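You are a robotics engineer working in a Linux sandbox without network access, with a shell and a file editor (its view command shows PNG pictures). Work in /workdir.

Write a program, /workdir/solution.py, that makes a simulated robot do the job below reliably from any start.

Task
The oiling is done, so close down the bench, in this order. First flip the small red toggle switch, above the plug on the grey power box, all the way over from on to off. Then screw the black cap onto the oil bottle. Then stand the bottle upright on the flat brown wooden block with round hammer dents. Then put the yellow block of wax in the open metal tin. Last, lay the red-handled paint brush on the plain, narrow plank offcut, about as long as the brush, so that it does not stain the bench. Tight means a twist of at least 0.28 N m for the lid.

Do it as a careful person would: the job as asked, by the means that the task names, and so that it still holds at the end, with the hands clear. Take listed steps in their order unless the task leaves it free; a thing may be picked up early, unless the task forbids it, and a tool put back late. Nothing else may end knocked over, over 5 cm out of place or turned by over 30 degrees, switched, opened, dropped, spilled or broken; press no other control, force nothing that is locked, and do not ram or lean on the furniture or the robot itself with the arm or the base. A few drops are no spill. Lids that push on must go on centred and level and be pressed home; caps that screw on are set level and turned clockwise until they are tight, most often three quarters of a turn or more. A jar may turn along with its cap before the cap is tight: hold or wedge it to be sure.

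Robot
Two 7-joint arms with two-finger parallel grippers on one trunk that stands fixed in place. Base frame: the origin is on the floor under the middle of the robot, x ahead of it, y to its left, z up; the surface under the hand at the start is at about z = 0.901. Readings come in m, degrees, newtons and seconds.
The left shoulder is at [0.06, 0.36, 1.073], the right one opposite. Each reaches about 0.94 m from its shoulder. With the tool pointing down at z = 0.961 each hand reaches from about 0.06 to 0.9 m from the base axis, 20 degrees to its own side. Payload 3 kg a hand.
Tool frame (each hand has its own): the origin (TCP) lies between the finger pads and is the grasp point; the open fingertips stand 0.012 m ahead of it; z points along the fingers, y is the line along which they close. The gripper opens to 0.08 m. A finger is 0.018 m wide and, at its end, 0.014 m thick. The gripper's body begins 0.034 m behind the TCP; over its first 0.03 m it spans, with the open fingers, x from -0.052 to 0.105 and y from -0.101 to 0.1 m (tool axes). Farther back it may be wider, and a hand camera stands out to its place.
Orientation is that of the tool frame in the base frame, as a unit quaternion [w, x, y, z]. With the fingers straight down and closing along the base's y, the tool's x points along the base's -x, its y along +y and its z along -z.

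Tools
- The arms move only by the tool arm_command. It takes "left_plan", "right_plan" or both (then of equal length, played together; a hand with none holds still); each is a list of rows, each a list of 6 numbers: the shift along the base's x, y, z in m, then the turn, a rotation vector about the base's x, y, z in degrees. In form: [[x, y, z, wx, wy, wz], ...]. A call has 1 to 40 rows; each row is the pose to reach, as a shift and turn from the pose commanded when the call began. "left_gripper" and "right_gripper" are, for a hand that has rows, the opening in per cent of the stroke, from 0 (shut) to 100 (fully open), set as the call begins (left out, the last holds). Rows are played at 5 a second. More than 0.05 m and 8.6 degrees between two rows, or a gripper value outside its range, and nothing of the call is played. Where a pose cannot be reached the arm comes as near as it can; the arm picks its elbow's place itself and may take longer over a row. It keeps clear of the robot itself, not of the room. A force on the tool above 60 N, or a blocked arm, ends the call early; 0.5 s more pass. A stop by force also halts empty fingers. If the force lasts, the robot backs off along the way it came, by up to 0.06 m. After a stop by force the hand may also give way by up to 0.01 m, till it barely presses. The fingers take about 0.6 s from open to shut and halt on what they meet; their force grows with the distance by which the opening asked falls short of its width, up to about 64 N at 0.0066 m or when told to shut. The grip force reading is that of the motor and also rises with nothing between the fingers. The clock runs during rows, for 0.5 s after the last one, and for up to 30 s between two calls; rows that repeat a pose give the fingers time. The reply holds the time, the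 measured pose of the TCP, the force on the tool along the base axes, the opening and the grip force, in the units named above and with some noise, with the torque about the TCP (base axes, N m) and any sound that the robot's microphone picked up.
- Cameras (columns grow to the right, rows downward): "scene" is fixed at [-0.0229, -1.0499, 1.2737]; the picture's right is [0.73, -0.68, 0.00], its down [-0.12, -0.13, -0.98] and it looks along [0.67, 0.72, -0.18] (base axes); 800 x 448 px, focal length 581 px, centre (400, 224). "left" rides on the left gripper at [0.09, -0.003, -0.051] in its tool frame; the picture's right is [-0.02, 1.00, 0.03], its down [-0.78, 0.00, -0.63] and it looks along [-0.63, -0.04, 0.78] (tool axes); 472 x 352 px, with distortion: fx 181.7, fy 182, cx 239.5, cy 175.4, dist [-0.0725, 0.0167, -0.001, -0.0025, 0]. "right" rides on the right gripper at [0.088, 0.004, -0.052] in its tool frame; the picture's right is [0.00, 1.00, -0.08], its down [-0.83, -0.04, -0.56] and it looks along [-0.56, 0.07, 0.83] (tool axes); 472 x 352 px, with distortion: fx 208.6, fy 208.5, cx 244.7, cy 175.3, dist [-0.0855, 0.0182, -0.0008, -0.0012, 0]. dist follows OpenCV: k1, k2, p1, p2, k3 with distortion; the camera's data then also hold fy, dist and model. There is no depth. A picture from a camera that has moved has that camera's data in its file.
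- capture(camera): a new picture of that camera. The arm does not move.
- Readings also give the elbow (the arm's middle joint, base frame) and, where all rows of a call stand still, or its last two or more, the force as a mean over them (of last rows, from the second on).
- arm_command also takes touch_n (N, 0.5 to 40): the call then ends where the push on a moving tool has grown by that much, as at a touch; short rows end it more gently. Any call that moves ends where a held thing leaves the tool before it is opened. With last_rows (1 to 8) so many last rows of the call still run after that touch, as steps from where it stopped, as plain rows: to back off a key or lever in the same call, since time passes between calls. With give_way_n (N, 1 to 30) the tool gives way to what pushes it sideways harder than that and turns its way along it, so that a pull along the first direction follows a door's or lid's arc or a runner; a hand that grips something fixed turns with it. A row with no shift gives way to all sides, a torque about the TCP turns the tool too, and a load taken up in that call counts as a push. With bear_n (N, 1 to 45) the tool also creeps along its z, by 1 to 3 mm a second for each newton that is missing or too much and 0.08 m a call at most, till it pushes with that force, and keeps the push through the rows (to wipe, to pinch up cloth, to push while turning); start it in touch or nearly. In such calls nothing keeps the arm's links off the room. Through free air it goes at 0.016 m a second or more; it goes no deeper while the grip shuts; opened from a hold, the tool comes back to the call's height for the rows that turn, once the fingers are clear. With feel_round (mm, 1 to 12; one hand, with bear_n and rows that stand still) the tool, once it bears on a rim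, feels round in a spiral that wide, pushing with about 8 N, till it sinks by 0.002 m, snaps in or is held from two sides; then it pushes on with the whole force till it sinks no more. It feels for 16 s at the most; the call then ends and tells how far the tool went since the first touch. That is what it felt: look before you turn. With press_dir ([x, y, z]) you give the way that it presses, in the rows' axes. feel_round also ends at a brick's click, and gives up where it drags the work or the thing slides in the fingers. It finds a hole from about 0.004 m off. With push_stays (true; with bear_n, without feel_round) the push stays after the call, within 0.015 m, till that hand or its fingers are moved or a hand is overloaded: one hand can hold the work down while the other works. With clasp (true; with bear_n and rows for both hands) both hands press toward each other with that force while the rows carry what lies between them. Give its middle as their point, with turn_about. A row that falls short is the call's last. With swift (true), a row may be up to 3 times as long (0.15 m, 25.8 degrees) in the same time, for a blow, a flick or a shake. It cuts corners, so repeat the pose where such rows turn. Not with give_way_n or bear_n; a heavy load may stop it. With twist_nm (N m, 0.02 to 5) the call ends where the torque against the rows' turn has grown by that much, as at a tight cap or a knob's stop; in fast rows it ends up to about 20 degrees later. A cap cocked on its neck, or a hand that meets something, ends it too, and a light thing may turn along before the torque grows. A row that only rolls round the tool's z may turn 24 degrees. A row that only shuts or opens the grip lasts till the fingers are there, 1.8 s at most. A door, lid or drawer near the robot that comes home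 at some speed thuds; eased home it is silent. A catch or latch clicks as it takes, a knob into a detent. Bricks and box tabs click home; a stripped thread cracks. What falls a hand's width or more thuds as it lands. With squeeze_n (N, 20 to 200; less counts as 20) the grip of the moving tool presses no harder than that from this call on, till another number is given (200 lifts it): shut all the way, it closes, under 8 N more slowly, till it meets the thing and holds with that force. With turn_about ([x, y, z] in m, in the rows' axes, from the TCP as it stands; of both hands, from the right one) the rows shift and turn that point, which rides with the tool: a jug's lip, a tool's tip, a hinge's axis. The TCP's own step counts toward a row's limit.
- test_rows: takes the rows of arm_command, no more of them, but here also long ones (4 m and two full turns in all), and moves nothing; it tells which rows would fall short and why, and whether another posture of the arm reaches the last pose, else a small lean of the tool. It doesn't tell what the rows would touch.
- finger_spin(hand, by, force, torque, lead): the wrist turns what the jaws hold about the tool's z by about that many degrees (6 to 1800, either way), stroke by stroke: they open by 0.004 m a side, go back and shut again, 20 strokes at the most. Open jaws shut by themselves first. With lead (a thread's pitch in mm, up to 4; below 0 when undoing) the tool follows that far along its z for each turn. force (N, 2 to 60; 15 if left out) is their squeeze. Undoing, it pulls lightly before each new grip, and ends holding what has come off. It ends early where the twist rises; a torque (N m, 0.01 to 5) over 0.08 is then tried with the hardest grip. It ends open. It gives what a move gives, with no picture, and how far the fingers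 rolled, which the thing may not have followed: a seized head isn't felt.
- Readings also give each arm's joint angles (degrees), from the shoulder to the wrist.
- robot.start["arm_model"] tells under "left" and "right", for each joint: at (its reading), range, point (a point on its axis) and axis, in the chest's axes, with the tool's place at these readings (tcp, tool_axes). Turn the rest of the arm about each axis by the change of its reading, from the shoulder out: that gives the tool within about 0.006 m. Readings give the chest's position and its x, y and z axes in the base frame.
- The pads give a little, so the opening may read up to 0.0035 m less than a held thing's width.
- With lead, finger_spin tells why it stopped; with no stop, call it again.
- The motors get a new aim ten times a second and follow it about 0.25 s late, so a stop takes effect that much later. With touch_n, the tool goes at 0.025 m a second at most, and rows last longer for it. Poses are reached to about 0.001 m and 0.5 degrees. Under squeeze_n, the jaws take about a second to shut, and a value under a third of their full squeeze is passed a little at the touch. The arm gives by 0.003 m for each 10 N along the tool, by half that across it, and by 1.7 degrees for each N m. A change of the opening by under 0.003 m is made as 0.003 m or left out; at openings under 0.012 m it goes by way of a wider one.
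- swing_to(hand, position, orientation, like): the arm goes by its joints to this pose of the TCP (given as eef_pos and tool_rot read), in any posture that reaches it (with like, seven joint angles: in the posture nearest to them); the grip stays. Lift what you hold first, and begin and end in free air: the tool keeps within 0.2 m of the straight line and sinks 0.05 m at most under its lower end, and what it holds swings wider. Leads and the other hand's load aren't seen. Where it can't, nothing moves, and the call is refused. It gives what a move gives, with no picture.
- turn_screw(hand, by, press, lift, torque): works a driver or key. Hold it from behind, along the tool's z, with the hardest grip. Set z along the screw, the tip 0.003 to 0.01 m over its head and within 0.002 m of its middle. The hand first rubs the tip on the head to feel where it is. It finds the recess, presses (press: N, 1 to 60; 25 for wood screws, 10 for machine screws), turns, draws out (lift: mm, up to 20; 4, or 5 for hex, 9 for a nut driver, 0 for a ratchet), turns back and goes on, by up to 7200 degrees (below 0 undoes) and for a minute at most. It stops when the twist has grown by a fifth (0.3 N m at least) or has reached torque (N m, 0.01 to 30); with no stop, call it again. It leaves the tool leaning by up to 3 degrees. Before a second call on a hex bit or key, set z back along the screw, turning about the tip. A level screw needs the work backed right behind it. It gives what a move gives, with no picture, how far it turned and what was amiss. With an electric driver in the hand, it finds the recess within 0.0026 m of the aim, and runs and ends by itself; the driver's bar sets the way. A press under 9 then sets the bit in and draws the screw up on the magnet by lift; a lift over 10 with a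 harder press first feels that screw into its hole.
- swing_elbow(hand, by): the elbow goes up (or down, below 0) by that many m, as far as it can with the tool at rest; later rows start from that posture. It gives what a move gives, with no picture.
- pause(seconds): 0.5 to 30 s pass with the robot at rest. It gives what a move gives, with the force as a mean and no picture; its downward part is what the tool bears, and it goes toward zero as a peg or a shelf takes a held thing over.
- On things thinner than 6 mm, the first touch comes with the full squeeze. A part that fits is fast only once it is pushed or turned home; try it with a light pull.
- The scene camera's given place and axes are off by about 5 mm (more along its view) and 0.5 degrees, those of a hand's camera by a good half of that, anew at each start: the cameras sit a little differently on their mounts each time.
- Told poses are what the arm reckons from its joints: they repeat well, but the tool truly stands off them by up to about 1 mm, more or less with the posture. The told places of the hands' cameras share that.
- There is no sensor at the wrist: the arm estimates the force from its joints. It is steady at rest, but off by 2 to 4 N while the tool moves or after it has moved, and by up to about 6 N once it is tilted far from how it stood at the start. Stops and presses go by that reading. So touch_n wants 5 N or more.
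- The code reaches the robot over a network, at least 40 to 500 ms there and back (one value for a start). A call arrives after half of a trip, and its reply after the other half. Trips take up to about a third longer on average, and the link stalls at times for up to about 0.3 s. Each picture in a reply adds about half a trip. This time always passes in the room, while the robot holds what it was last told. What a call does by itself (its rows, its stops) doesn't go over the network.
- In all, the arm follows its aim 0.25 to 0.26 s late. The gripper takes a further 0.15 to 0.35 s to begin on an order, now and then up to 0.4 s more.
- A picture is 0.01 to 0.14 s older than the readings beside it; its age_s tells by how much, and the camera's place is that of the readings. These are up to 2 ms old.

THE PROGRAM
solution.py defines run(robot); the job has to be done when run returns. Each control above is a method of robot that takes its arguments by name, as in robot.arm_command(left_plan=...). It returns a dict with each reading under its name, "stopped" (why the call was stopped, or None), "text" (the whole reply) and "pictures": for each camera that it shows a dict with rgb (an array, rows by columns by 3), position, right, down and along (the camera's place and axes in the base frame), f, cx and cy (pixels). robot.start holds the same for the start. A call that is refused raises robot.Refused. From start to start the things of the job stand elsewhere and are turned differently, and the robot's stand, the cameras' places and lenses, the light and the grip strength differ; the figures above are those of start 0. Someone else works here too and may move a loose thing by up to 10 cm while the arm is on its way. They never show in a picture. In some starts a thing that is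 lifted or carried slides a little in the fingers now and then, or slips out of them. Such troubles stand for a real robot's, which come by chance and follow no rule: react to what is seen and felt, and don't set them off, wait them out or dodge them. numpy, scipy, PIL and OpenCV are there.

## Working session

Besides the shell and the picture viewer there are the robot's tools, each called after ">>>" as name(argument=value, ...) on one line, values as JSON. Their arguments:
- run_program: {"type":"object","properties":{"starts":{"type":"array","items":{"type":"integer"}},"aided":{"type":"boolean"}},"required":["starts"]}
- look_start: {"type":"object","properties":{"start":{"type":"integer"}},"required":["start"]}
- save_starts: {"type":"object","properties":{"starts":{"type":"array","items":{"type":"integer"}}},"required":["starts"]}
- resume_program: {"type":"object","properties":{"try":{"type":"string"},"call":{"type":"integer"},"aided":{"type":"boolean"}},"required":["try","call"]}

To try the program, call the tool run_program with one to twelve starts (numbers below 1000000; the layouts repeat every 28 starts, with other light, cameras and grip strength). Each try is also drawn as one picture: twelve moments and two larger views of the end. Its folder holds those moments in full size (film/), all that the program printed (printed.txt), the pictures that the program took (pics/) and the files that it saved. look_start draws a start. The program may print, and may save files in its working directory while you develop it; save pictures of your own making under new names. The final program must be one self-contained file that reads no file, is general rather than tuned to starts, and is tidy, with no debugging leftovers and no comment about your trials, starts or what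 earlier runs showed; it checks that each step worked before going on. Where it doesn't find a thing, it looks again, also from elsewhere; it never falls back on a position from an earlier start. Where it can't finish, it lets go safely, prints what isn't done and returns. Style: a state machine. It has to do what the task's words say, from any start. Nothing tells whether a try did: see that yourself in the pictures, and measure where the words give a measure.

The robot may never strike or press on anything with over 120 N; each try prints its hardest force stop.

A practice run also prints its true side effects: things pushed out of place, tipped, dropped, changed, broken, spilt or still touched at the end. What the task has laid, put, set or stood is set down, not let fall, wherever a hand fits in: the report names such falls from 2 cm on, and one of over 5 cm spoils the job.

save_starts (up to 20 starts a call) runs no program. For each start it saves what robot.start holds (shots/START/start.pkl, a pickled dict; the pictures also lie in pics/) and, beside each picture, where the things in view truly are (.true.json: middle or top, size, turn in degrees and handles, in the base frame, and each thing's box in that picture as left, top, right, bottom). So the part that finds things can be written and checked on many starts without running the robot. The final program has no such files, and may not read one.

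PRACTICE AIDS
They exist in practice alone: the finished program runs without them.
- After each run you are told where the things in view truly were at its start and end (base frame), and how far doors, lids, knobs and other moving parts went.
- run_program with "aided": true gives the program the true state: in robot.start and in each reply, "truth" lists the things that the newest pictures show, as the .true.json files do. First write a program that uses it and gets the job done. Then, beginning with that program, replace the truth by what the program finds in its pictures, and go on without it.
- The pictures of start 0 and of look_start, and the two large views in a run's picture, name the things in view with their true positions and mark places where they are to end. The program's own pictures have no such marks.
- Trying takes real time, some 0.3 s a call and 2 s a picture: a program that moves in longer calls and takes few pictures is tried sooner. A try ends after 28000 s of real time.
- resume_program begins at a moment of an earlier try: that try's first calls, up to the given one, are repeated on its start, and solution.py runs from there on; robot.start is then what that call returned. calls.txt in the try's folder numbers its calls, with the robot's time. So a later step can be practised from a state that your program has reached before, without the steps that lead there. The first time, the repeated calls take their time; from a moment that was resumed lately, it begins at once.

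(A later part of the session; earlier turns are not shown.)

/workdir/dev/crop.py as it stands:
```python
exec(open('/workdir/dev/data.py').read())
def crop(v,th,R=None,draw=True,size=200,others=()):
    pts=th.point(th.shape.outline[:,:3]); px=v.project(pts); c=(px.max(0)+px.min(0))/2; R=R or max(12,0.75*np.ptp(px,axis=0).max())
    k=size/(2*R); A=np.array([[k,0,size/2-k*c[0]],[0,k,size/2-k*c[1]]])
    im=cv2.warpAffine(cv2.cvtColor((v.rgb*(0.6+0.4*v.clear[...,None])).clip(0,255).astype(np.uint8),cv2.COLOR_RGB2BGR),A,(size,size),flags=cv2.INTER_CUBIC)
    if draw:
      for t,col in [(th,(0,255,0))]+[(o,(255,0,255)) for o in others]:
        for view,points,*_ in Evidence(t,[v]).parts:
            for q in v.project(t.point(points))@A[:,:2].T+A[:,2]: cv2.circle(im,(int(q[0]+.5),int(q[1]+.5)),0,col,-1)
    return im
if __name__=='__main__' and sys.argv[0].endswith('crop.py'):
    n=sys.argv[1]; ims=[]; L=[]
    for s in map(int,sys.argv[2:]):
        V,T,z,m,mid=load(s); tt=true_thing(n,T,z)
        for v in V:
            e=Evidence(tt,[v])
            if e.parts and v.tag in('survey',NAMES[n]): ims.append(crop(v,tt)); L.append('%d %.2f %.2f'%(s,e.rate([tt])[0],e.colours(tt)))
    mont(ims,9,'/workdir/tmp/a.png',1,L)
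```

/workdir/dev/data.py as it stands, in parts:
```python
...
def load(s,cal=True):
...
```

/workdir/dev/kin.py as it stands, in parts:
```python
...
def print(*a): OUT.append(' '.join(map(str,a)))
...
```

>>> run_program(starts=[158,159,161,163,164,165,166,167,168,169,170,171])

```text
start 158: the program ran to its end; ended at 241 s after 112 calls; force stops 0; side effects: none; picture: runs/067_start158/film.png
truly, at the start (base frame, m): power switch middle [0.774, -0.678, 1.1], turned to 24.9 degrees (shut -25.0, open 25.0); linseed oil bottle middle [0.545, -0.073, 0.978], turned 139.0 degrees; striking block middle [0.629, -0.159, 0.906], turned -46.0 degrees; beeswax block middle [0.535, -0.426, 0.906], turned -115.0 degrees; open tin middle [0.796, -0.379, 0.925], turned -19.0 degrees; paint brush middle [0.584, -0.571, 0.902], turned -45.0 degrees; wood offcut middle [0.384, -0.082, 0.912], turned -128.0 degrees
truly, at the end (base frame, m): power switch middle [0.774, -0.678, 1.088], turned to -25.0 degrees (shut -25.0, open 25.0); linseed oil bottle middle [0.628, -0.161, 1.001], turned -121.0 degrees; striking block middle [0.629, -0.159, 0.906], turned -46.0 degrees; beeswax block middle [0.796, -0.378, 0.926], turned 7.0 degrees; open tin middle [0.796, -0.378, 0.925], turned -19.0 degrees; paint brush middle [0.387, -0.08, 0.939], turned -130.0 degrees; wood offcut middle [0.384, -0.082, 0.912], turned -128.0 degrees
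truly, parts that move: power switch turns from -25 (shut) to 25 (open) degrees: 24.9 at the start, -25 to 24.9 on the way, -25 at the end; vice jaw slides from -70 (shut) to 49 (open) mm: -0 at the start, -0 to -0 on the way, -0 at the end; square lock nut turns from 0 (shut) to 180 (open) degrees: 180 at the start, 180 to 180 on the way, 180 at the end; vice handle turns from 0 (shut) to 360 (open) degrees: -0 at the start, -0 to -0 on the way, -0 at the end; bolt drawer slides from 0 (shut) to 330 (open) mm: 0 at the start, 0 to 0 on the way, 0 at the end; second timber screw slides from 0 (shut) to 35 (open) mm: 0 at the start, 0 to 0 on the way, 0 at the end
All done.

start 159: the program ran to its end; ended at 199 s after 118 calls; force stops 0; side effects: none; picture: runs/067_start159/film.png
truly, at the start (base frame, m): power switch middle [0.744, -0.667, 1.111], turned to 24.9 degrees (shut -25.0, open 25.0); linseed oil bottle middle [0.548, -0.228, 0.988], turned 56.0 degrees; striking block middle [0.559, -0.018, 0.916], turned 158.0 degrees; beeswax block middle [0.603, -0.324, 0.916], turned 152.0 degrees; open tin middle [0.786, -0.38, 0.936], turned -36.0 degrees; paint brush middle [0.564, -0.538, 0.913], turned -47.0 degrees; wood offcut middle [0.303, -0.106, 0.921], turned 52.0 degrees
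truly, at the end (base frame, m): power switch middle [0.744, -0.667, 1.098], turned to -25.0 degrees (shut -25.0, open 25.0); linseed oil bottle middle [0.558, -0.017, 1.012], turned 143.0 degrees; striking block middle [0.559, -0.018, 0.916], turned 158.0 degrees; beeswax block middle [0.786, -0.376, 0.938], turned 91.0 degrees; open tin middle [0.786, -0.376, 0.936], turned -36.0 degrees; paint brush middle [0.306, -0.103, 0.945], turned -127.0 degrees; wood offcut middle [0.303, -0.106, 0.921], turned 53.0 degrees
truly, parts that move: power switch turns from -25 (shut) to 25 (open) degrees: 24.9 at the start, -25 to 24.9 on the way, -25 at the end; vice jaw slides from -70 (shut) to 49 (open) mm: -0 at the start, -0 to -0 on the way, -0 at the end; square lock nut turns from 0 (shut) to 180 (open) degrees: 180 at the start, 180 to 180 on the way, 180 at the end; vice handle turns from 0 (shut) to 360 (open) degrees: -0 at the start, -0 to -0 on the way, -0 at the end; bolt drawer slides from 0 (shut) to 330 (open) mm: 0 at the start, 0 to 0 on the way, 0 at the end; second timber screw slides from 0 (shut) to 35 (open) mm: 0 at the start, 0 to 0 on the way, 0 at the end
All done.

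start 161: the program ran to its end; ended at 246 s after 205 calls; force stops 0; side effects: none; picture: runs/067_start161/film.png
truly, at the start (base frame, m): power switch middle [0.949, 0.237, 1.115], turned to 24.9 degrees (shut -25.0, open 25.0); linseed oil bottle middle [0.496, 0.308, 0.993], turned 129.0 degrees; striking block middle [0.361, 0.524, 0.921], turned -175.0 degrees; beeswax block middle [0.596, 0.251, 0.921], turned 82.0 degrees; open tin middle [0.768, 0.486, 0.94], turned -176.0 degrees; paint brush middle [0.75, 0.169, 0.917], turned 8.0 degrees; wood offcut middle [0.33, 0.228, 0.926], turned 36.0 degrees
truly, at the end (base frame, m): power switch middle [0.949, 0.237, 1.115], turned to 24.9 degrees (shut -25.0, open 25.0); linseed oil bottle middle [0.496, 0.308, 0.993], turned 129.0 degrees; striking block middle [0.361, 0.524, 0.921], turned -175.0 degrees; beeswax block middle [0.596, 0.251, 0.921], turned 82.0 degrees; open tin middle [0.768, 0.486, 0.94], turned -176.0 degrees; paint brush middle [0.75, 0.169, 0.917], turned 8.0 degrees; wood offcut middle [0.33, 0.228, 0.926], turned 36.0 degrees; oak peg middle [0.5, 0.809, 0.921], turned -87.0 degrees; oak peg middle [0.537, 0.817, 0.921], turned -86.0 degrees
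truly, parts that move: power switch turns from -25 (shut) to 25 (open) degrees: 24.9 at the start, 24.9 to 24.9 on the way, 24.9 at the end; vice jaw slides from -70 (shut) to 49 (open) mm: -0 at the start, -0 to -0 on the way, -0 at the end
SURVEY: not found: beam
SURVEY: not found: beam, block
SURVEY: not found: beam, block
SURVEY: not found: beam, block
SURVEY: not found: beam, block
SURVEY: not found: beam, block
Not done: flip the switch to off; put the cap on the bottle; screw the cap tight; stand the bottle on the block; put the wax in the tin; lay the brush on the offcut

start 163: the program ran to its end; ended at 211 s after 123 calls; force stops 0; side effects: none; picture: runs/067_start163/film.png
truly, at the start (base frame, m): power switch middle [0.802, -0.642, 1.108], turned to 24.9 degrees (shut -25.0, open 25.0); linseed oil bottle middle [0.678, -0.284, 0.986], turned -179.0 degrees; striking block middle [0.734, -0.122, 0.915], turned 62.0 degrees; beeswax block middle [0.615, -0.389, 0.914], turned 38.0 degrees; open tin middle [0.879, -0.402, 0.933], turned 112.0 degrees; paint brush middle [0.623, -0.506, 0.91], turned -51.0 degrees; wood offcut middle [0.529, -0.145, 0.919], turned -50.0 degrees; lid middle [0.586, -0.317, 0.91], turned -43.0 degrees
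truly, at the end (base frame, m): power switch middle [0.802, -0.642, 1.095], turned to -25.0 degrees (shut -25.0, open 25.0); linseed oil bottle middle [0.734, -0.12, 1.013], turned -76.0 degrees; striking block middle [0.734, -0.122, 0.915], turned 62.0 degrees; beeswax block middle [0.88, -0.403, 0.934], turned 163.0 degrees; open tin middle [0.88, -0.403, 0.933], turned 112.0 degrees; paint brush middle [0.528, -0.141, 0.945], turned -50.0 degrees; wood offcut middle [0.529, -0.145, 0.919], turned -50.0 degrees
truly, parts that move: power switch turns from -25 (shut) to 25 (open) degrees: 24.9 at the start, -25 to 24.9 on the way, -25 at the end; vice jaw slides from -70 (shut) to 49 (open) mm: -0 at the start, -0 to -0 on the way, -0 at the end; vice handle turns from 0 (shut) to 360 (open) degrees: -0 at the start, -0 to -0 on the way, -0 at the end; square lock nut turns from 0 (shut) to 180 (open) degrees: 180 at the start, 180 to 180 on the way, 180 at the end; second timber screw slides from 0 (shut) to 35 (open) mm: 0 at the start, 0 to 0 on the way, 0 at the end
All done.

start 164: the program ran to its end; ended at 221 s after 134 calls; force stops 0; side effects: none; picture: runs/067_start164/film.png
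truly, at the start (base frame, m): power switch middle [0.829, -0.616, 1.107], turned to 24.9 degrees (shut -25.0, open 25.0); linseed oil bottle middle [0.58, -0.071, 0.984], turned -74.0 degrees; striking block middle [0.707, -0.124, 0.913], turned -45.0 degrees; beeswax block middle [0.603, -0.318, 0.912], turned 168.0 degrees; open tin middle [0.845, -0.341, 0.931], turned -64.0 degrees; paint brush middle [0.626, -0.507, 0.909], turned -45.0 degrees; wood offcut middle [0.446, -0.17, 0.918], turned 149.0 degrees; lid middle [0.52, -0.377, 0.908], turned -21.0 degrees
truly, at the end (base frame, m): power switch middle [0.829, -0.616, 1.094], turned to -25.0 degrees (shut -25.0, open 25.0); linseed oil bottle middle [0.707, -0.124, 1.01], turned 28.0 degrees; striking block middle [0.707, -0.124, 0.913], turned -45.0 degrees; beeswax block middle [0.847, -0.338, 0.933], turned 75.0 degrees; open tin middle [0.847, -0.338, 0.931], turned -66.0 degrees; paint brush middle [0.446, -0.168, 0.944], turned -33.0 degrees; wood offcut middle [0.446, -0.17, 0.918], turned 149.0 degrees
truly, parts that move: power switch turns from -25 (shut) to 25 (open) degrees: 24.9 at the start, -25 to 24.9 on the way, -25 at the end; vice jaw slides from -70 (shut) to 49 (open) mm: -0 at the start, -0 to -0 on the way, -0 at the end; vice handle turns from 0 (shut) to 360 (open) degrees: -0 at the start, -0 to -0 on the way, -0 at the end; square lock nut turns from 0 (shut) to 180 (open) degrees: 180 at the start, 180 to 180 on the way, 180 at the end; second timber screw slides from 0 (shut) to 35 (open) mm: 0 at the start, 0 to 0 on the way, 0 at the end; bolt drawer slides from 0 (shut) to 330 (open) mm: 0 at the start, 0 to 0 on the way, 0 at the end
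SEAT_CAP: the cap slipped out of the fingers
All done.

start 165: the program ran to its end; ended at 272 s after 134 calls; force stops 0; side effects: none; picture: runs/067_start165/film.png
truly, at the start (base frame, m): power switch middle [0.987, -0.166, 1.116], turned to 24.9 degrees (shut -25.0, open 25.0); linseed oil bottle middle [0.559, -0.068, 0.993], turned 41.0 degrees; striking block middle [0.489, 0.168, 0.922], turned -9.0 degrees; beeswax block middle [0.574, 0.023, 0.921], turned 12.0 degrees; open tin middle [0.649, -0.066, 0.94], turned 92.0 degrees; paint brush middle [0.777, -0.206, 0.918], turned -4.0 degrees; wood offcut middle [0.372, -0.074, 0.928], turned -128.0 degrees
truly, at the end (base frame, m): power switch middle [0.987, -0.166, 1.103], turned to -25.0 degrees (shut -25.0, open 25.0); linseed oil bottle middle [0.491, 0.17, 1.02], turned 149.0 degrees; striking block middle [0.489, 0.168, 0.922], turned -9.0 degrees; beeswax block middle [0.648, -0.066, 0.942], turned -54.0 degrees; open tin middle [0.648, -0.066, 0.94], turned 92.0 degrees; paint brush middle [0.372, -0.072, 0.954], turned 51.0 degrees; wood offcut middle [0.372, -0.074, 0.928], turned -128.0 degrees
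truly, parts that move: power switch turns from -25 (shut) to 25 (open) degrees: 24.9 at the start, -25 to 24.9 on the way, -25 at the end; second timber screw slides from 0 (shut) to 35 (open) mm: 0 at the start, 0 to 0 on the way, 0 at the end; first timber screw slides from 0 (shut) to 35 (open) mm: 0 at the start, 0 to 0 on the way, 0 at the end; vice jaw slides from -70 (shut) to 49 (open) mm: -0 at the start, -0 to -0 on the way, -0 at the end; vice handle turns from 0 (shut) to 360 (open) degrees: -0 at the start, -0 to -0 on the way, -0 at the end; square lock nut turns from 0 (shut) to 180 (open) degrees: 180 at the start, 180 to 180 on the way, 180 at the end; bolt drawer slides from 0 (shut) to 330 (open) mm: 0 at the start, 0 to 0 on the way, 0 at the end
All done.

start 166: the program ran to its end; ended at 406 s after 252 calls; force stops 0; side effects: none; picture: runs/067_start166/film.png
truly, at the start (base frame, m): power switch middle [0.808, -0.638, 1.106], turned to 24.9 degrees (shut -25.0, open 25.0); linseed oil bottle middle [0.678, -0.324, 0.983], turned -143.0 degrees; striking block middle [0.735, -0.067, 0.911], turned 81.0 degrees; beeswax block middle [0.521, -0.247, 0.911], turned 62.0 degrees; open tin middle [0.852, -0.301, 0.93], turned -65.0 degrees; paint brush middle [0.618, -0.51, 0.908], turned -40.0 degrees; wood offcut middle [0.497, -0.124, 0.917], turned 61.0 degrees; lid middle [0.552, -0.361, 0.907], turned -100.0 degrees
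truly, at the end (base frame, m): power switch middle [0.808, -0.638, 1.093], turned to -25.0 degrees (shut -25.0, open 25.0); linseed oil bottle middle [0.736, -0.067, 1.007], turned -40.0 degrees; striking block middle [0.735, -0.067, 0.911], turned 81.0 degrees; beeswax block middle [0.9, -0.259, 1.039], turned 138.0 degrees; open tin middle [0.852, -0.301, 0.93], turned -65.0 degrees; paint brush middle [0.618, -0.51, 0.908], turned -40.0 degrees; wood offcut middle [0.497, -0.124, 0.917], turned 61.0 degrees
truly, parts that move: power switch turns from -25 (shut) to 25 (open) degrees: 24.9 at the start, -25 to 24.9 on the way, -25 at the end; vice jaw slides from -70 (shut) to 49 (open) mm: -0 at the start, -0 to -0 on the way, -0 at the end; square lock nut turns from 0 (shut) to 180 (open) degrees: 180 at the start, 180 to 180 on the way, 180 at the end; bolt drawer slides from 0 (shut) to 330 (open) mm: 0 at the start, 0 to 0 on the way, 0 at the end; vice handle turns from 0 (shut) to 360 (open) degrees: -0 at the start, -0 to -0 on the way, -0 at the end; second timber screw slides from 0 (shut) to 35 (open) mm: 0 at the start, 0 to 0 on the way, 0 at the end; first timber screw slides from 0 (shut) to 35 (open) mm: 0 at the start, 0 to 0 on the way, 0 at the end
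STOW_WAX: the wax slipped out of the fingers
SURVEY: not found: wax
SURVEY: not found: wax
SURVEY: not found: wax
SURVEY: not found: wax
SURVEY: not found: wax
Not done: put the wax in the tin; lay the brush on the offcut

start 167: the program ran to its end; ended at 203 s after 106 calls; force stops 0; side effects: none; picture: runs/067_start167/film.png
truly, at the start (base frame, m): power switch middle [0.79, -0.587, 1.113], turned to 24.9 degrees (shut -25.0, open 25.0); linseed oil bottle middle [0.605, -0.189, 0.991], turned -102.0 degrees; striking block middle [0.648, 0.04, 0.92], turned 147.0 degrees; beeswax block middle [0.491, -0.142, 0.919], turned 121.0 degrees; open tin middle [0.829, -0.246, 0.938], turned -121.0 degrees; paint brush middle [0.603, -0.46, 0.915], turned -49.0 degrees; wood offcut middle [0.37, -0.035, 0.925], turned 41.0 degrees; lid middle [0.537, -0.281, 0.915], turned -78.0 degrees; vice jaw middle [0.517, -0.527, 0.84], slid to -0.0 (shut -0.07, open 0.049)
truly, at the end (base frame, m): power switch middle [0.79, -0.587, 1.1], turned to -25.0 degrees (shut -25.0, open 25.0); linseed oil bottle middle [0.647, 0.041, 1.017], turned 12.0 degrees; striking block middle [0.648, 0.04, 0.92], turned 147.0 degrees; beeswax block middle [0.827, -0.245, 0.939], turned 8.0 degrees; open tin middle [0.827, -0.245, 0.938], turned -121.0 degrees; paint brush middle [0.371, -0.035, 0.951], turned -141.0 degrees; wood offcut middle [0.37, -0.035, 0.925], turned 41.0 degrees
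truly, parts that move: power switch turns from -25 (shut) to 25 (open) degrees: 24.9 at the start, -25 to 24.9 on the way, -25 at the end; vice jaw slides from -70 (shut) to 49 (open) mm: -0 at the start, -0 to -0 on the way, -0 at the end; vice handle turns from 0 (shut) to 360 (open) degrees: -0 at the start, -0 to -0 on the way, -0 at the end; square lock nut turns from 0 (shut) to 180 (open) degrees: 180 at the start, 180 to 180 on the way, 180 at the end; bolt drawer slides from 0 (shut) to 330 (open) mm: 0 at the start, 0 to 0 on the way, 0 at the end; second timber screw slides from 0 (shut) to 35 (open) mm: 0 at the start, 0 to 0 on the way, 0 at the end; first timber screw slides from 0 (shut) to 35 (open) mm: 0 at the start, 0 to 0 on the way, 0 at the end
All done.

start 168: the program ran to its end; ended at 210 s after 106 calls; force stops 0; side effects: none; picture: runs/067_start168/film.png
truly, at the start (base frame, m): power switch middle [0.709, -0.741, 1.108], turned to 24.9 degrees (shut -25.0, open 25.0); linseed oil bottle middle [0.524, -0.356, 0.985], turned 154.0 degrees; striking block middle [0.67, -0.251, 0.915], turned -46.0 degrees; beeswax block middle [0.491, -0.276, 0.913], turned -36.0 degrees; open tin middle [0.838, -0.492, 0.932], turned 87.0 degrees; paint brush middle [0.534, -0.603, 0.91], turned -50.0 degrees; wood offcut middle [0.556, -0.081, 0.919], turned -86.0 degrees; lid middle [0.489, -0.469, 0.909], turned -103.0 degrees; battery charger middle [0.645, -0.541, 0.928], turned -50.0 degrees
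truly, at the end (base frame, m): power switch middle [0.709, -0.741, 1.095], turned to -25.0 degrees (shut -25.0, open 25.0); linseed oil bottle middle [0.669, -0.252, 1.012], turned -101.0 degrees; striking block middle [0.67, -0.251, 0.915], turned -46.0 degrees; beeswax block middle [0.838, -0.492, 0.934], turned 50.0 degrees; open tin middle [0.837, -0.491, 0.932], turned 85.0 degrees; paint brush middle [0.556, -0.081, 0.945], turned 93.0 degrees; wood offcut middle [0.556, -0.081, 0.919], turned -86.0 degrees
truly, parts that move: power switch turns from -25 (shut) to 25 (open) degrees: 24.9 at the start, -25 to 24.9 on the way, -25 at the end; vice jaw slides from -70 (shut) to 49 (open) mm: -0 at the start, -0 to -0 on the way, -0 at the end; square lock nut turns from 0 (shut) to 180 (open) degrees: 180 at the start, 180 to 180 on the way, 180 at the end; vice handle turns from 0 (shut) to 360 (open) degrees: -0 at the start, -0 to -0 on the way, -0 at the end; second timber screw slides from 0 (shut) to 35 (open) mm: 0 at the start, 0 to 0 on the way, 0 at the end; first timber screw slides from 0 (shut) to 35 (open) mm: 0 at the start, 0 to 0 on the way, 0 at the end
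All done.

start 169: the program ran to its end; ended at 192 s after 112 calls; force stops 0; side effects: none; picture: runs/067_start169/film.png
truly, at the start (base frame, m): power switch middle [0.834, -0.733, 1.108], turned to 24.9 degrees (shut -25.0, open 25.0); linseed oil bottle middle [0.524, -0.282, 0.986], turned 20.0 degrees; striking block middle [0.695, -0.167, 0.914], turned 139.0 degrees; beeswax block middle [0.608, -0.384, 0.914], turned 161.0 degrees; open tin middle [0.881, -0.457, 0.933], turned 38.0 degrees; paint brush middle [0.652, -0.617, 0.91], turned -42.0 degrees; wood offcut middle [0.528, -0.124, 0.918], turned 52.0 degrees
truly, at the end (base frame, m): power switch middle [0.834, -0.733, 1.095], turned to -25.0 degrees (shut -25.0, open 25.0); linseed oil bottle middle [0.695, -0.168, 1.01], turned 123.0 degrees; striking block middle [0.695, -0.167, 0.914], turned 139.0 degrees; beeswax block middle [0.884, -0.456, 0.938], turned 1.0 degrees; open tin middle [0.881, -0.457, 0.933], turned 38.0 degrees; paint brush middle [0.527, -0.123, 0.942], turned 51.0 degrees; wood offcut middle [0.528, -0.124, 0.918], turned 52.0 degrees
truly, parts that move: power switch turns from -25 (shut) to 25 (open) degrees: 24.9 at the start, -25 to 24.9 on the way, -25 at the end; vice jaw slides from -70 (shut) to 49 (open) mm: -0 at the start, -0 to -0 on the way, -0 at the end; vice handle turns from 0 (shut) to 360 (open) degrees: -0 at the start, -0 to -0 on the way, -0 at the end; bolt drawer slides from 0 (shut) to 330 (open) mm: 0 at the start, 0 to 0 on the way, 0 at the end; second timber screw slides from 0 (shut) to 35 (open) mm: 0 at the start, 0 to 0 on the way, 0 at the end
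All done.

start 170: the program ran to its end; ended at 234 s after 122 calls; force stops 0; side effects: none; picture: runs/067_start170/film.png
truly, at the start (base frame, m): power switch middle [0.961, 0.222, 1.101], turned to 24.9 degrees (shut -25.0, open 25.0); linseed oil bottle middle [0.54, 0.3, 0.979], turned 122.0 degrees; striking block middle [0.504, 0.446, 0.907], turned -164.0 degrees; beeswax block middle [0.561, 0.131, 0.907], turned -28.0 degrees; open tin middle [0.842, 0.477, 0.926], turned 65.0 degrees; paint brush middle [0.754, 0.159, 0.903], turned -3.0 degrees; wood offcut middle [0.357, 0.337, 0.913], turned -71.0 degrees; lid middle [0.581, 0.229, 0.903], turned -45.0 degrees; oak peg middle [0.611, 0.499, 0.907], turned -48.0 degrees
truly, at the end (base frame, m): power switch middle [0.961, 0.222, 1.089], turned to -25.0 degrees (shut -25.0, open 25.0); linseed oil bottle middle [0.505, 0.448, 1.003], turned -135.0 degrees; striking block middle [0.504, 0.446, 0.907], turned -164.0 degrees; beeswax block middle [0.842, 0.478, 0.928], turned -104.0 degrees; open tin middle [0.842, 0.478, 0.926], turned 64.0 degrees; paint brush middle [0.359, 0.336, 0.939], turned 107.0 degrees; wood offcut middle [0.358, 0.337, 0.913], turned -71.0 degrees
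truly, parts that move: power switch turns from -25 (shut) to 25 (open) degrees: 24.9 at the start, -25 to 24.9 on the way, -25 at the end; second timber screw slides from 0 (shut) to 35 (open) mm: 0 at the start, 0 to 0 on the way, 0 at the end; vice jaw slides from -70 (shut) to 49 (open) mm: -0 at the start, -0 to -0 on the way, -0 at the end; square lock nut turns from 0 (shut) to 180 (open) degrees: 180 at the start, 180 to 180 on the way, 180 at the end; vice handle turns from 0 (shut) to 360 (open) degrees: -0 at the start, -0 to -0 on the way, -0 at the end; bolt drawer slides from 0 (shut) to 330 (open) mm: 0 at the start, 0 to 0 on the way, 0 at the end
All done.

start 171: the program ran to its end; ended at 188 s after 114 calls; force stops 0; side effects: none; picture: runs/067_start171/film.png
truly, at the start (base frame, m): power switch middle [0.756, -0.654, 1.108], turned to 24.9 degrees (shut -25.0, open 25.0); linseed oil bottle middle [0.635, -0.063, 0.986], turned -127.0 degrees; striking block middle [0.7, -0.155, 0.915], turned -54.0 degrees; beeswax block middle [0.474, -0.377, 0.914], turned -32.0 degrees; open tin middle [0.88, -0.442, 0.933], turned 103.0 degrees; paint brush middle [0.574, -0.518, 0.91], turned -48.0 degrees; wood offcut middle [0.445, -0.004, 0.92], turned -147.0 degrees; lid middle [0.565, -0.348, 0.91], turned -16.0 degrees
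truly, at the end (base frame, m): power switch middle [0.756, -0.654, 1.096], turned to -25.0 degrees (shut -25.0, open 25.0); linseed oil bottle middle [0.698, -0.156, 1.012], turned -21.0 degrees; striking block middle [0.7, -0.155, 0.915], turned -54.0 degrees; beeswax block middle [0.88, -0.438, 0.934], turned 52.0 degrees; open tin middle [0.88, -0.438, 0.933], turned 103.0 degrees; paint brush middle [0.446, -0.002, 0.946], turned 33.0 degrees; wood offcut middle [0.445, -0.004, 0.92], turned -147.0 degrees
truly, parts that move: power switch turns from -25 (shut) to 25 (open) degrees: 24.9 at the start, -25 to 24.9 on the way, -25 at the end; vice jaw slides from -70 (shut) to 49 (open) mm: -0 at the start, -0 to -0 on the way, -0 at the end; vice handle turns from 0 (shut) to 360 (open) degrees: -0 at the start, -0 to -0 on the way, -0 at the end; bolt drawer slides from 0 (shut) to 330 (open) mm: 0 at the start, 0 to 0 on the way, 0 at the end; second timber screw slides from 0 (shut) to 35 (open) mm: 0 at the start, 0 to 0 on the way, 0 at the end; first timber screw slides from 0 (shut) to 35 (open) mm: 0 at the start, 0 to 0 on the way, 0 at the end
All done.
```

View /workdir/runs/067_start161/film.png

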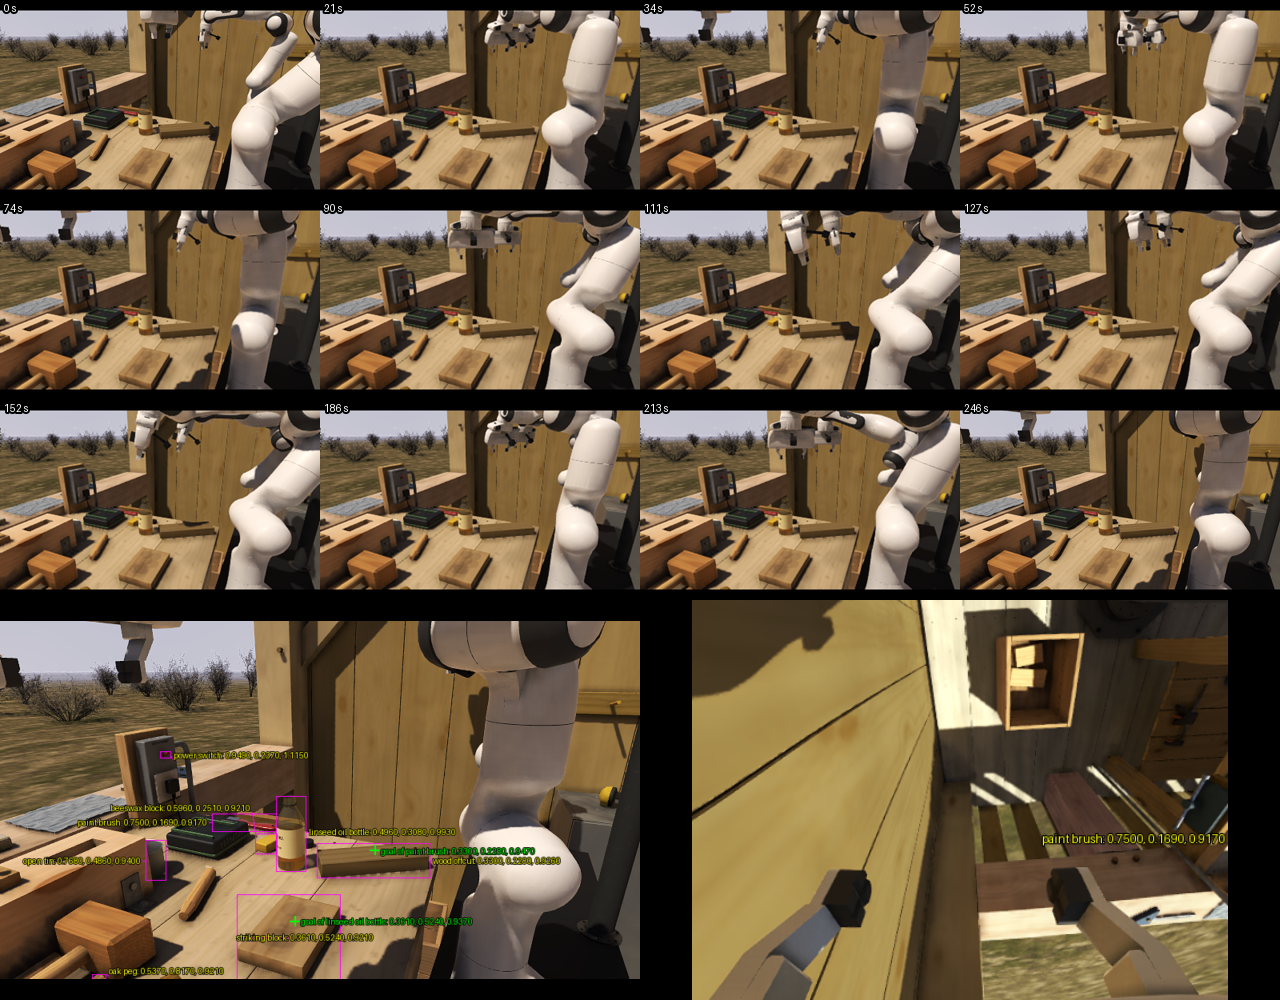

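View /workdir/runs/067_start166/film.png

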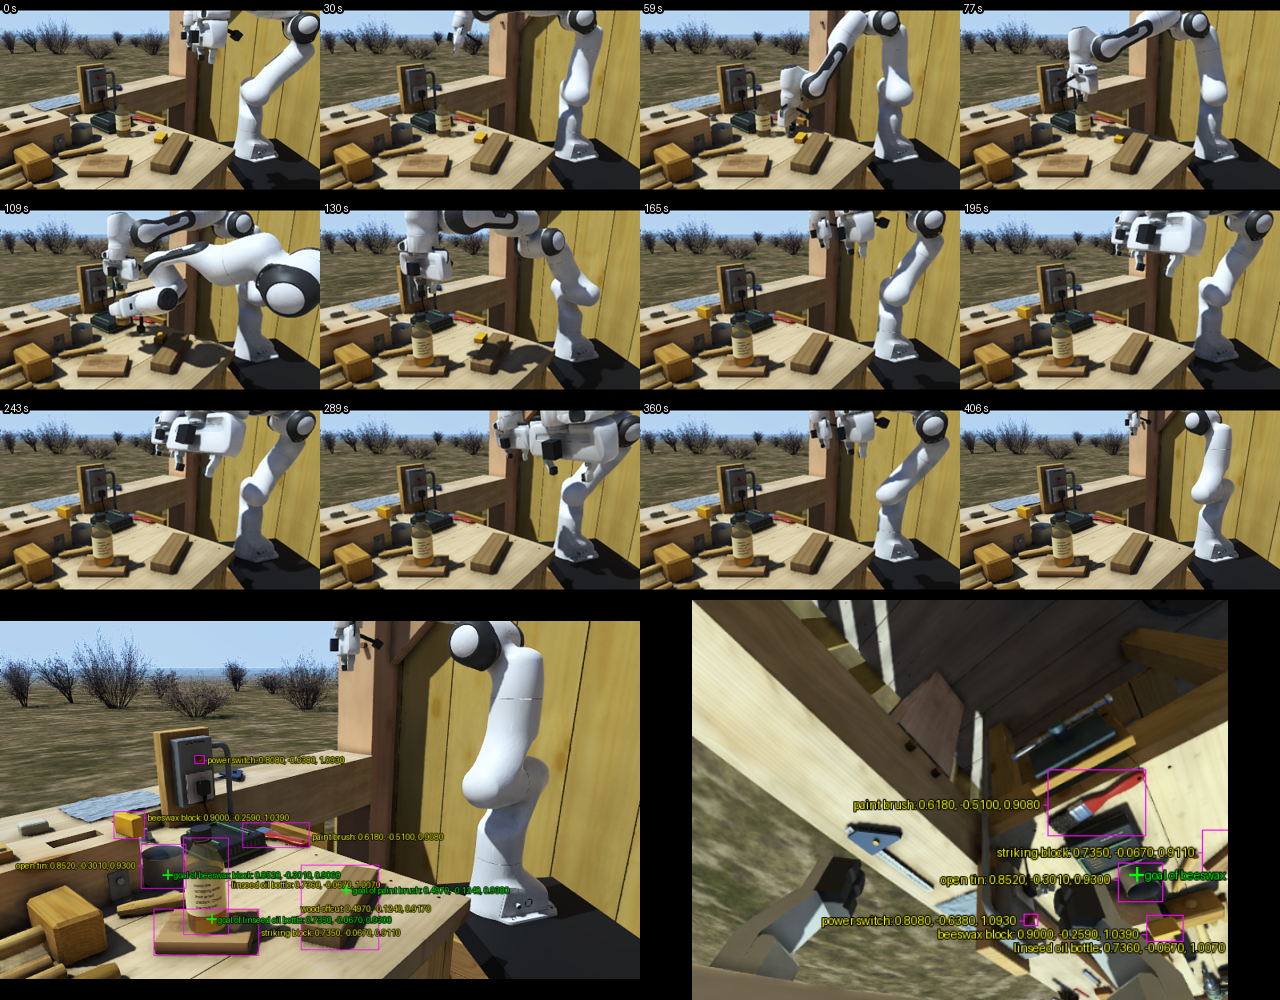

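```bash
cd /workdir; ls runs/067_start161/pics | head -8; ls runs/067_start161/pics | wc -l; ls runs/067_start166/pics | wc -l; cat runs/067_start161/pics/$(ls runs/067_start161/pics | grep json | sed -n 5p); echo; cat dev/rundata.py; cat dev/replay.py; cat dev/t_survey.py; cat dev/mont.py
```

```text
000_left.json
000_left.png
000_right.json
000_right.png
000_scene.json
000_scene.png
001_left.json
001_left.png
270
274
{"position": [0.3699, -0.4929, 1.3001], "right": [-0.0046, 0.9998, 0.0186], "down": [0.8317, -0.0065, 0.5553], "along": [0.5553, 0.0181, -0.8315], "f": 200.5, "cx": 241.9, "cy": 167.3, "fy": 199.9, "dist": [-0.1036, 0.0253, 0.0027, -0.0, 0], "model": "radial", "age_s": 0.043}
exec(open('/workdir/dev/crop.py').read())
def load_run(d):
    d=glob.glob('/workdir/runs/'+d)[0] if not d.startswith('/') else d
    P=pickle.load(open(d+'/pics.pkl','rb')); K=pickle.load(open(d+'/states.pkl','rb'))
    for p in P: p['rgb']=cv2.imdecode(p['rgb'],1)
    st=dict(P[0]['readings']); st['pictures']={p['cam']:p for p in P[:2]}
    M={h:ArmModel(st,h) for h in('left','right')}; mounts={h:K[-1]['mounts'][h].copy() if K else np.zeros(6) for h in M}
    V=[]
    for p in P:
        r=p['readings']; C=[M[h].hull(np.array(r[h+'_joint angles']),np.vstack([M[h].body,M[h].finger_spheres(r[h+'_opening'])])) for h in M]
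        v=View(p,mounts[p['cam']],np.vstack([c[0][0] for c in C]),np.concatenate([c[1] for c in C])); v.tag=p['tag']; v.truth=p['truth']; v.cam=p['cam']; v.readings=r; V.append(v)
        v.pose=np.array(r[v.cam+'_eef_pos']),Rotation.from_quat(r[v.cam+'_tool_rot'],scalar_first=True).as_matrix()
    return V,K,mounts
def bgr(v): return cv2.cvtColor(v.rgb.clip(0,255).astype(np.uint8),cv2.COLOR_RGB2BGR)
def overlay(v,things,k=2,gamma=1):
    im=cv2.resize(bgr(v),None,fx=k,fy=k,interpolation=cv2.INTER_CUBIC); im=(255*(im/255.)**gamma).astype(np.uint8)
    for t in things:
        for view,points,*_ in Evidence(t,[v]).parts:
            for q in (v.project(t.point(points))+0.5)*k: cv2.circle(im,(int(q[0]),int(q[1])),1,(0,255,0),-1)
    return im
if sys.argv[0].endswith('rundata.py'):
    ims=[];L=[]
    for a in sys.argv[1:]:
        d,ii=a.split(':'); V,K,m=load_run(d)
        for i in map(int,ii.split(',')):
            i%=len(V); k=[k for k in K if k['pic']<=i][-1] if K and K[0]['pic']<=i else None; T=[]
            if k:
                sh=lambda n: CAPPED_BOTTLE if n=='bottle' and 'cap' not in k['things'] else SHAPES[n]
                T=[Thing(sh(n),*t) for n,t in {**k['things'],**k['held']}.items() if n not in('beam','charger')]
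            ims.append(overlay(V[i],T)); L.append(a.split(':')[0]+' #%d'%i)
    c=2 if len(ims)<=4 else 3 if len(ims)<=9 else 4
    mont(ims,c,'/workdir/tmp/a.png',1.75/c,L)
exec(open('/workdir/dev/rundata.py').read())
class FakeRobot:
    def __init__(s,st): s.start=st
def replay(run,i):
    """bench, handling as they were after picture i"""
    V,K,m=load_run(run); d=glob.glob('/workdir/runs/'+run)[0]; P=pickle.load(open(d+'/pics.pkl','rb'))
    st=dict(P[0]['readings']); st['pictures']={p['cam']:p for p in P[:2]}
    rb=FakeRobot(st); rd=dict(P[i]['readings']); H=[Hand(rb,rd,x) for x in('left','right')]; H[0].other,H[1].other=H[1],H[0]
    B=Bench(rb,H); k=[k for k in K if k['pic']<=i][-1]; B.height=k['height']
    sh=lambda n: CAPPED_BOTTLE if n=='bottle' and 'cap' not in k['things'] else SHAPES[n]
    B.things={n:Thing(sh(n),*t) for n,t in k['things'].items()}
    for n,t in k['held'].items():
        h=H[P[i]['cam']=='right']; h.load=Load(n,B.things[n],Grasp(0,0,h.opening).between(Thing(sh(n),*t),h.pose))
    return B,Handling(B),V
import re
def before(run,pat):
    """state at the last picture before a log pattern, with the joints and pose of the last move"""
    L=open('/workdir/runs/'+run+'/log.txt').read(); L=L[:L.index(pat)]; i=int(re.findall(r'snap#(\d+)',L)[-1])
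    B,W,V=replay(run,i); return B,W,V,B.hands[V[i].cam=='right'],i
def desc(axes): return '%4d/%3d'%(heading(np.cross(axes[:,1],UP)),np.degrees(np.arcsin(-axes[2,0])))
exec(open('/workdir/dev/data.py').read())
from multiprocessing import Pool
names=sys.argv[1:] or list(SHAPES)
def f(s):
    V,T,z,m,mid=load(s); S=[v for v in V if v.tag=='survey']; out={}
    for n in names:
        t=time.time(); tt=true_thing(n,T,z)
        scr=[so for k in('bottle','beam','tin','charger') if k!=n and n not in('bottle','beam','charger','power box') for so in true_thing(k,T,z).solids()]
        F=search(SHAPES[n],S,np.array([0.65,mid]),0.62,z,scr)
        good=[a for a in F if norm(a.position-tt.position)<0.012]; bad=[a for a in F if norm(a.position-tt.position)>=0.012]; far=[a for a in F if norm(a.position-tt.position)>=0.08]
        g=good[0] if good else None
        out[n]=(g.score if g else -refine(tt,S).score,bad[0].score if bad else 0,1e3*norm(g.position-tt.position) if g else 99,abs(wrap(g.yaw-tt.yaw,SHAPES[n].period)) if g and SHAPES[n].period else 0,time.time()-t,far[0].score if far else 0)
    return out
O=Pool(2).map(f,sorted(RUNS))
print(' '*8,*['%3d'%s for s in sorted(RUNS)])
for n in names:
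    a=np.array([o[n] for o in O]); print(n,'time %.1f'%a[:,4].mean(),'err mean %.1f max %.1f yaw max %.1f'%(a[:,2].mean(),a[:,2].max(),a[:,3].max()))
    for k,l in [(0,'true'),(1,'false'),(5,'far')]: print('%8s'%l,*['%3d'%(100*x) for x in a[:,k]])
import cv2, numpy as np, sys
def mont(ims, cols, out, scale=1.0, labels=None):
    h=max(i.shape[0] for i in ims); w=max(i.shape[1] for i in ims)
    rows=(len(ims)+cols-1)//cols
    M=np.zeros((rows*h,cols*w,3),np.uint8)
    for k,i in enumerate(ims):
        if i.ndim==2: i=cv2.cvtColor(i,cv2.COLOR_GRAY2BGR)
        i=i.copy()
        if labels is not None: cv2.putText(i,str(labels[k]),(4,18),0,0.6,(0,255,255),2)
        M[k//cols*h:k//cols*h+i.shape[0],k%cols*w:k%cols*w+i.shape[1]]=i
    if scale!=1: M=cv2.resize(M,None,fx=scale,fy=scale,interpolation=cv2.INTER_AREA if scale<1 else cv2.INTER_CUBIC)
    cv2.imwrite(out,M)
```

```bash
cd /workdir && python - <<'E'
import pickle,glob,json,numpy as np,collections,os
R=collections.defaultdict(list)
for d in sorted(glob.glob('shots/*')):
    s=int(os.path.basename(d)); st=pickle.load(open(d+'/start.pkl','rb'))
    p=st['pictures']['scene']; pos,al=np.array(p['position']),np.array(p['along'])
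    R[s%28].append((s,round(st['left_eef_pos'][1],2),round(st['right_eef_pos'][1],2),np.round(pos,2).tolist(),np.round(al,2).tolist()))
for k in sorted(R): print(k,' '.join('%+.2f'%((a[1]+a[2])/2) for a in R[k]),'|',R[k][0][3:], R[k][-1][3:])
E
for f in runs/067_start161/pics/000_{left,right,scene}.json runs/058_start133/pics/000_{left,right,scene}.json; do cut -c1-150 $f; echo; done; cat dev/layouts.py | head -30
```

```text
0 -0.24 -0.27 -0.42 -0.22 -0.21 -0.30 | ([-0.02, -1.05, 1.27], [0.67, 0.72, -0.18]) ([0.12, -1.13, 1.36], [0.52, 0.8, -0.3])
1 -0.40 -0.28 -0.39 -0.25 -0.38 -0.38 | ([0.86, 0.39, 1.35], [-0.43, -0.84, -0.33]) ([0.97, 0.35, 1.31], [-0.54, -0.79, -0.29])
2 +0.19 -0.04 +0.18 -0.01 +0.23 +0.18 | ([0.26, -0.59, 1.34], [0.27, 0.93, -0.25]) ([0.86, 1.07, 1.44], [-0.26, -0.87, -0.42])
3 -0.31 -0.27 -0.30 -0.24 -0.24 -0.30 | ([1.36, 0.07, 1.46], [-0.83, -0.38, -0.41]) ([0.1, -1.07, 1.37], [0.51, 0.81, -0.29])
4 +0.23 +0.22 +0.21 +0.20 -0.01 +0.24 | ([1.05, -0.49, 1.27], [-0.52, 0.83, -0.18]) ([0.16, -0.56, 1.28], [0.36, 0.91, -0.22])
5 -0.20 -0.36 -0.15 -0.16 -0.20 -0.19 | ([0.49, -1.03, 1.43], [0.21, 0.9, -0.39]) ([0.69, 0.71, 1.37], [-0.15, -0.93, -0.33])
6 -0.21 -0.22 -0.23 -0.21 -0.21 -0.21 | ([0.56, -1.12, 1.44], [0.08, 0.91, -0.42]) ([0.52, -1.12, 1.43], [0.13, 0.91, -0.4])
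7 -0.35 -0.18 -0.21 -0.18 -0.20 -0.20 | ([0.06, 0.63, 1.29], [0.58, -0.79, -0.22]) ([-0.01, -0.84, 1.4], [0.63, 0.71, -0.32])
8 -0.23 -0.30 -0.26 -0.24 -0.26 -0.30 | ([-0.23, -0.61, 1.4], [0.91, 0.29, -0.31]) ([0.15, -1.08, 1.42], [0.48, 0.81, -0.34])
9 -0.29 -0.27 -0.25 -0.22 -0.22 -0.26 | ([0.24, -1.16, 1.27], [0.43, 0.89, -0.18]) ([1.47, 0.51, 1.58], [-0.68, -0.64, -0.37])
10 -0.25 -0.24 -0.26 -0.39 -0.24 -0.20 | ([0.01, -0.89, 1.35], [0.68, 0.68, -0.27]) ([-0.08, -0.82, 1.3], [0.76, 0.62, -0.21])
11 -0.26 -0.28 -0.23 -0.27 -0.27 -0.40 | ([0.06, -1.0, 1.44], [0.58, 0.73, -0.37]) ([0.58, 0.48, 1.48], [-0.14, -0.86, -0.48])
12 -0.29 -0.27 -0.27 -0.28 -0.27 | ([0.13, -1.07, 1.28], [0.53, 0.83, -0.19]) ([0.26, -1.09, 1.38], [0.42, 0.85, -0.32])
13 -0.27 -0.26 -0.23 -0.27 -0.24 | ([1.45, -0.24, 1.44], [-0.93, -0.11, -0.36]) ([1.19, 0.38, 1.48], [-0.68, -0.61, -0.41])
14 -0.21 -0.22 -0.27 -0.21 -0.20 | ([0.57, -1.08, 1.34], [0.09, 0.96, -0.27]) ([0.37, -0.99, 1.49], [0.29, 0.84, -0.46])
15 -0.10 -0.17 -0.09 -0.31 -0.10 | ([0.03, -0.68, 1.42], [0.7, 0.62, -0.34]) ([0.27, 0.81, 1.28], [0.33, -0.92, -0.22])
16 -0.18 -0.38 -0.36 -0.38 | ([0.01, -0.82, 1.45], [0.66, 0.64, -0.39]) ([0.1, -1.18, 1.3], [0.49, 0.85, -0.18])
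17 -0.26 -0.21 -0.26 -0.27 | ([0.91, 0.56, 1.44], [-0.45, -0.82, -0.36]) ([1.38, -0.14, 1.47], [-0.86, -0.26, -0.43])
18 -0.23 -0.27 -0.24 -0.26 | ([-0.0, -1.1, 1.27], [0.57, 0.8, -0.17]) ([-0.12, -0.93, 1.5], [0.66, 0.63, -0.41])
19 -0.26 -0.22 -0.22 -0.40 | ([-0.23, -0.79, 1.48], [0.81, 0.45, -0.38]) ([1.08, 0.27, 1.45], [-0.65, -0.61, -0.44])
20 -0.28 -0.28 -0.41 -0.27 | ([0.37, -1.09, 1.46], [0.24, 0.87, -0.43]) ([-0.02, -0.93, 1.31], [0.62, 0.75, -0.22])
21 +0.23 +0.22 +0.19 +0.20 | ([0.08, -0.86, 1.45], [0.38, 0.89, -0.27]) ([0.98, -0.42, 1.47], [-0.45, 0.79, -0.41])
22 -0.27 -0.26 -0.27 -0.29 | ([0.29, 0.61, 1.38], [0.23, -0.91, -0.33]) ([0.17, -1.14, 1.36], [0.46, 0.84, -0.28])
23 -0.30 -0.29 -0.26 -0.28 | ([0.32, -1.09, 1.48], [0.36, 0.82, -0.45]) ([0.23, -1.12, 1.26], [0.45, 0.88, -0.16])
24 -0.27 -0.25 -0.21 -0.25 | ([0.94, 0.51, 1.45], [-0.43, -0.81, -0.39]) ([0.28, -1.1, 1.37], [0.37, 0.88, -0.29])
25 -0.07 -0.12 -0.12 -0.09 | ([0.27, -0.89, 1.35], [0.3, 0.92, -0.26]) ([0.46, -0.96, 1.33], [0.12, 0.97, -0.22])
26 -0.28 -0.23 -0.30 -0.26 | ([1.0, 0.48, 1.44], [-0.49, -0.78, -0.4]) ([0.79, 0.57, 1.51], [-0.29, -0.85, -0.44])
27 -0.22 -0.20 -0.22 -0.23 | ([-0.0, -0.88, 1.4], [0.61, 0.73, -0.33]) ([-0.02, -0.83, 1.52], [0.6, 0.65, -0.46])
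{"position": [0.2833, 0.382, 1.3908], "right": [-0.0675, 0.9975, -0.022], "down": [0.8167, 0.0679, 0.5732], "along": [0.5732, 0.0207, -0.8191], "f": 2

{"position": [0.3698, -0.4932, 1.3001], "right": [-0.0042, 0.9998, 0.0184], "down": [0.8318, -0.0067, 0.5551], "along": [0.5551, 0.0177, -0.8316], "f"

{"position": [0.072, 0.9812, 1.3301], "right": [-0.8836, -0.4683, 0.0], "down": [-0.1489, 0.281, -0.9481], "along": [0.444, -0.8377, -0.318], "f": 477

{"position": [0.4068, 0.4752, 1.3447], "right": [-0.0018, 1.0, 0.0094], "down": [0.8693, -0.0031, 0.4944], "along": [0.4944, 0.0091, -0.8692], "f": 23

{"position": [0.3648, -0.497, 1.3086], "right": [0.0059, 0.9996, 0.0287], "down": [0.8128, -0.0215, 0.5823], "along": [0.5827, 0.0199, -0.8125], "f": 

{"position": [0.0309, 0.9149, 1.4788], "right": [-0.8477, -0.5305, 0.0], "down": [-0.2602, 0.4159, -0.8714], "along": [0.4622, -0.7387, -0.4906], "f":

exec(open('/workdir/dev/data.py').read())
import json
class FakeRobot:
    def __init__(s,st): s.start=st
def layout(s):
    st=pickle.load(open(f'/workdir/shots/{s}/start.pkl','rb')); T={}
    for f in glob.glob(f'/workdir/shots/{s}/pics/*.true.json'):
        j=json.load(open(f)); j=j['things'] if isinstance(j,dict) else j
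        for t in j: T[t['name']]=t
    z=T['linseed oil bottle']['foot_top_z'][0]
    return st,{n:true_thing(n,T,z) for n in SHAPES if NAMES[n] in T and 'power switch' in T},z
if sys.argv[0].endswith('layouts.py'):
  for s in range(40):
    st,th,z=layout(s); miss=[n for n in SHAPES if n not in th]
    if miss: print(s,miss)
```

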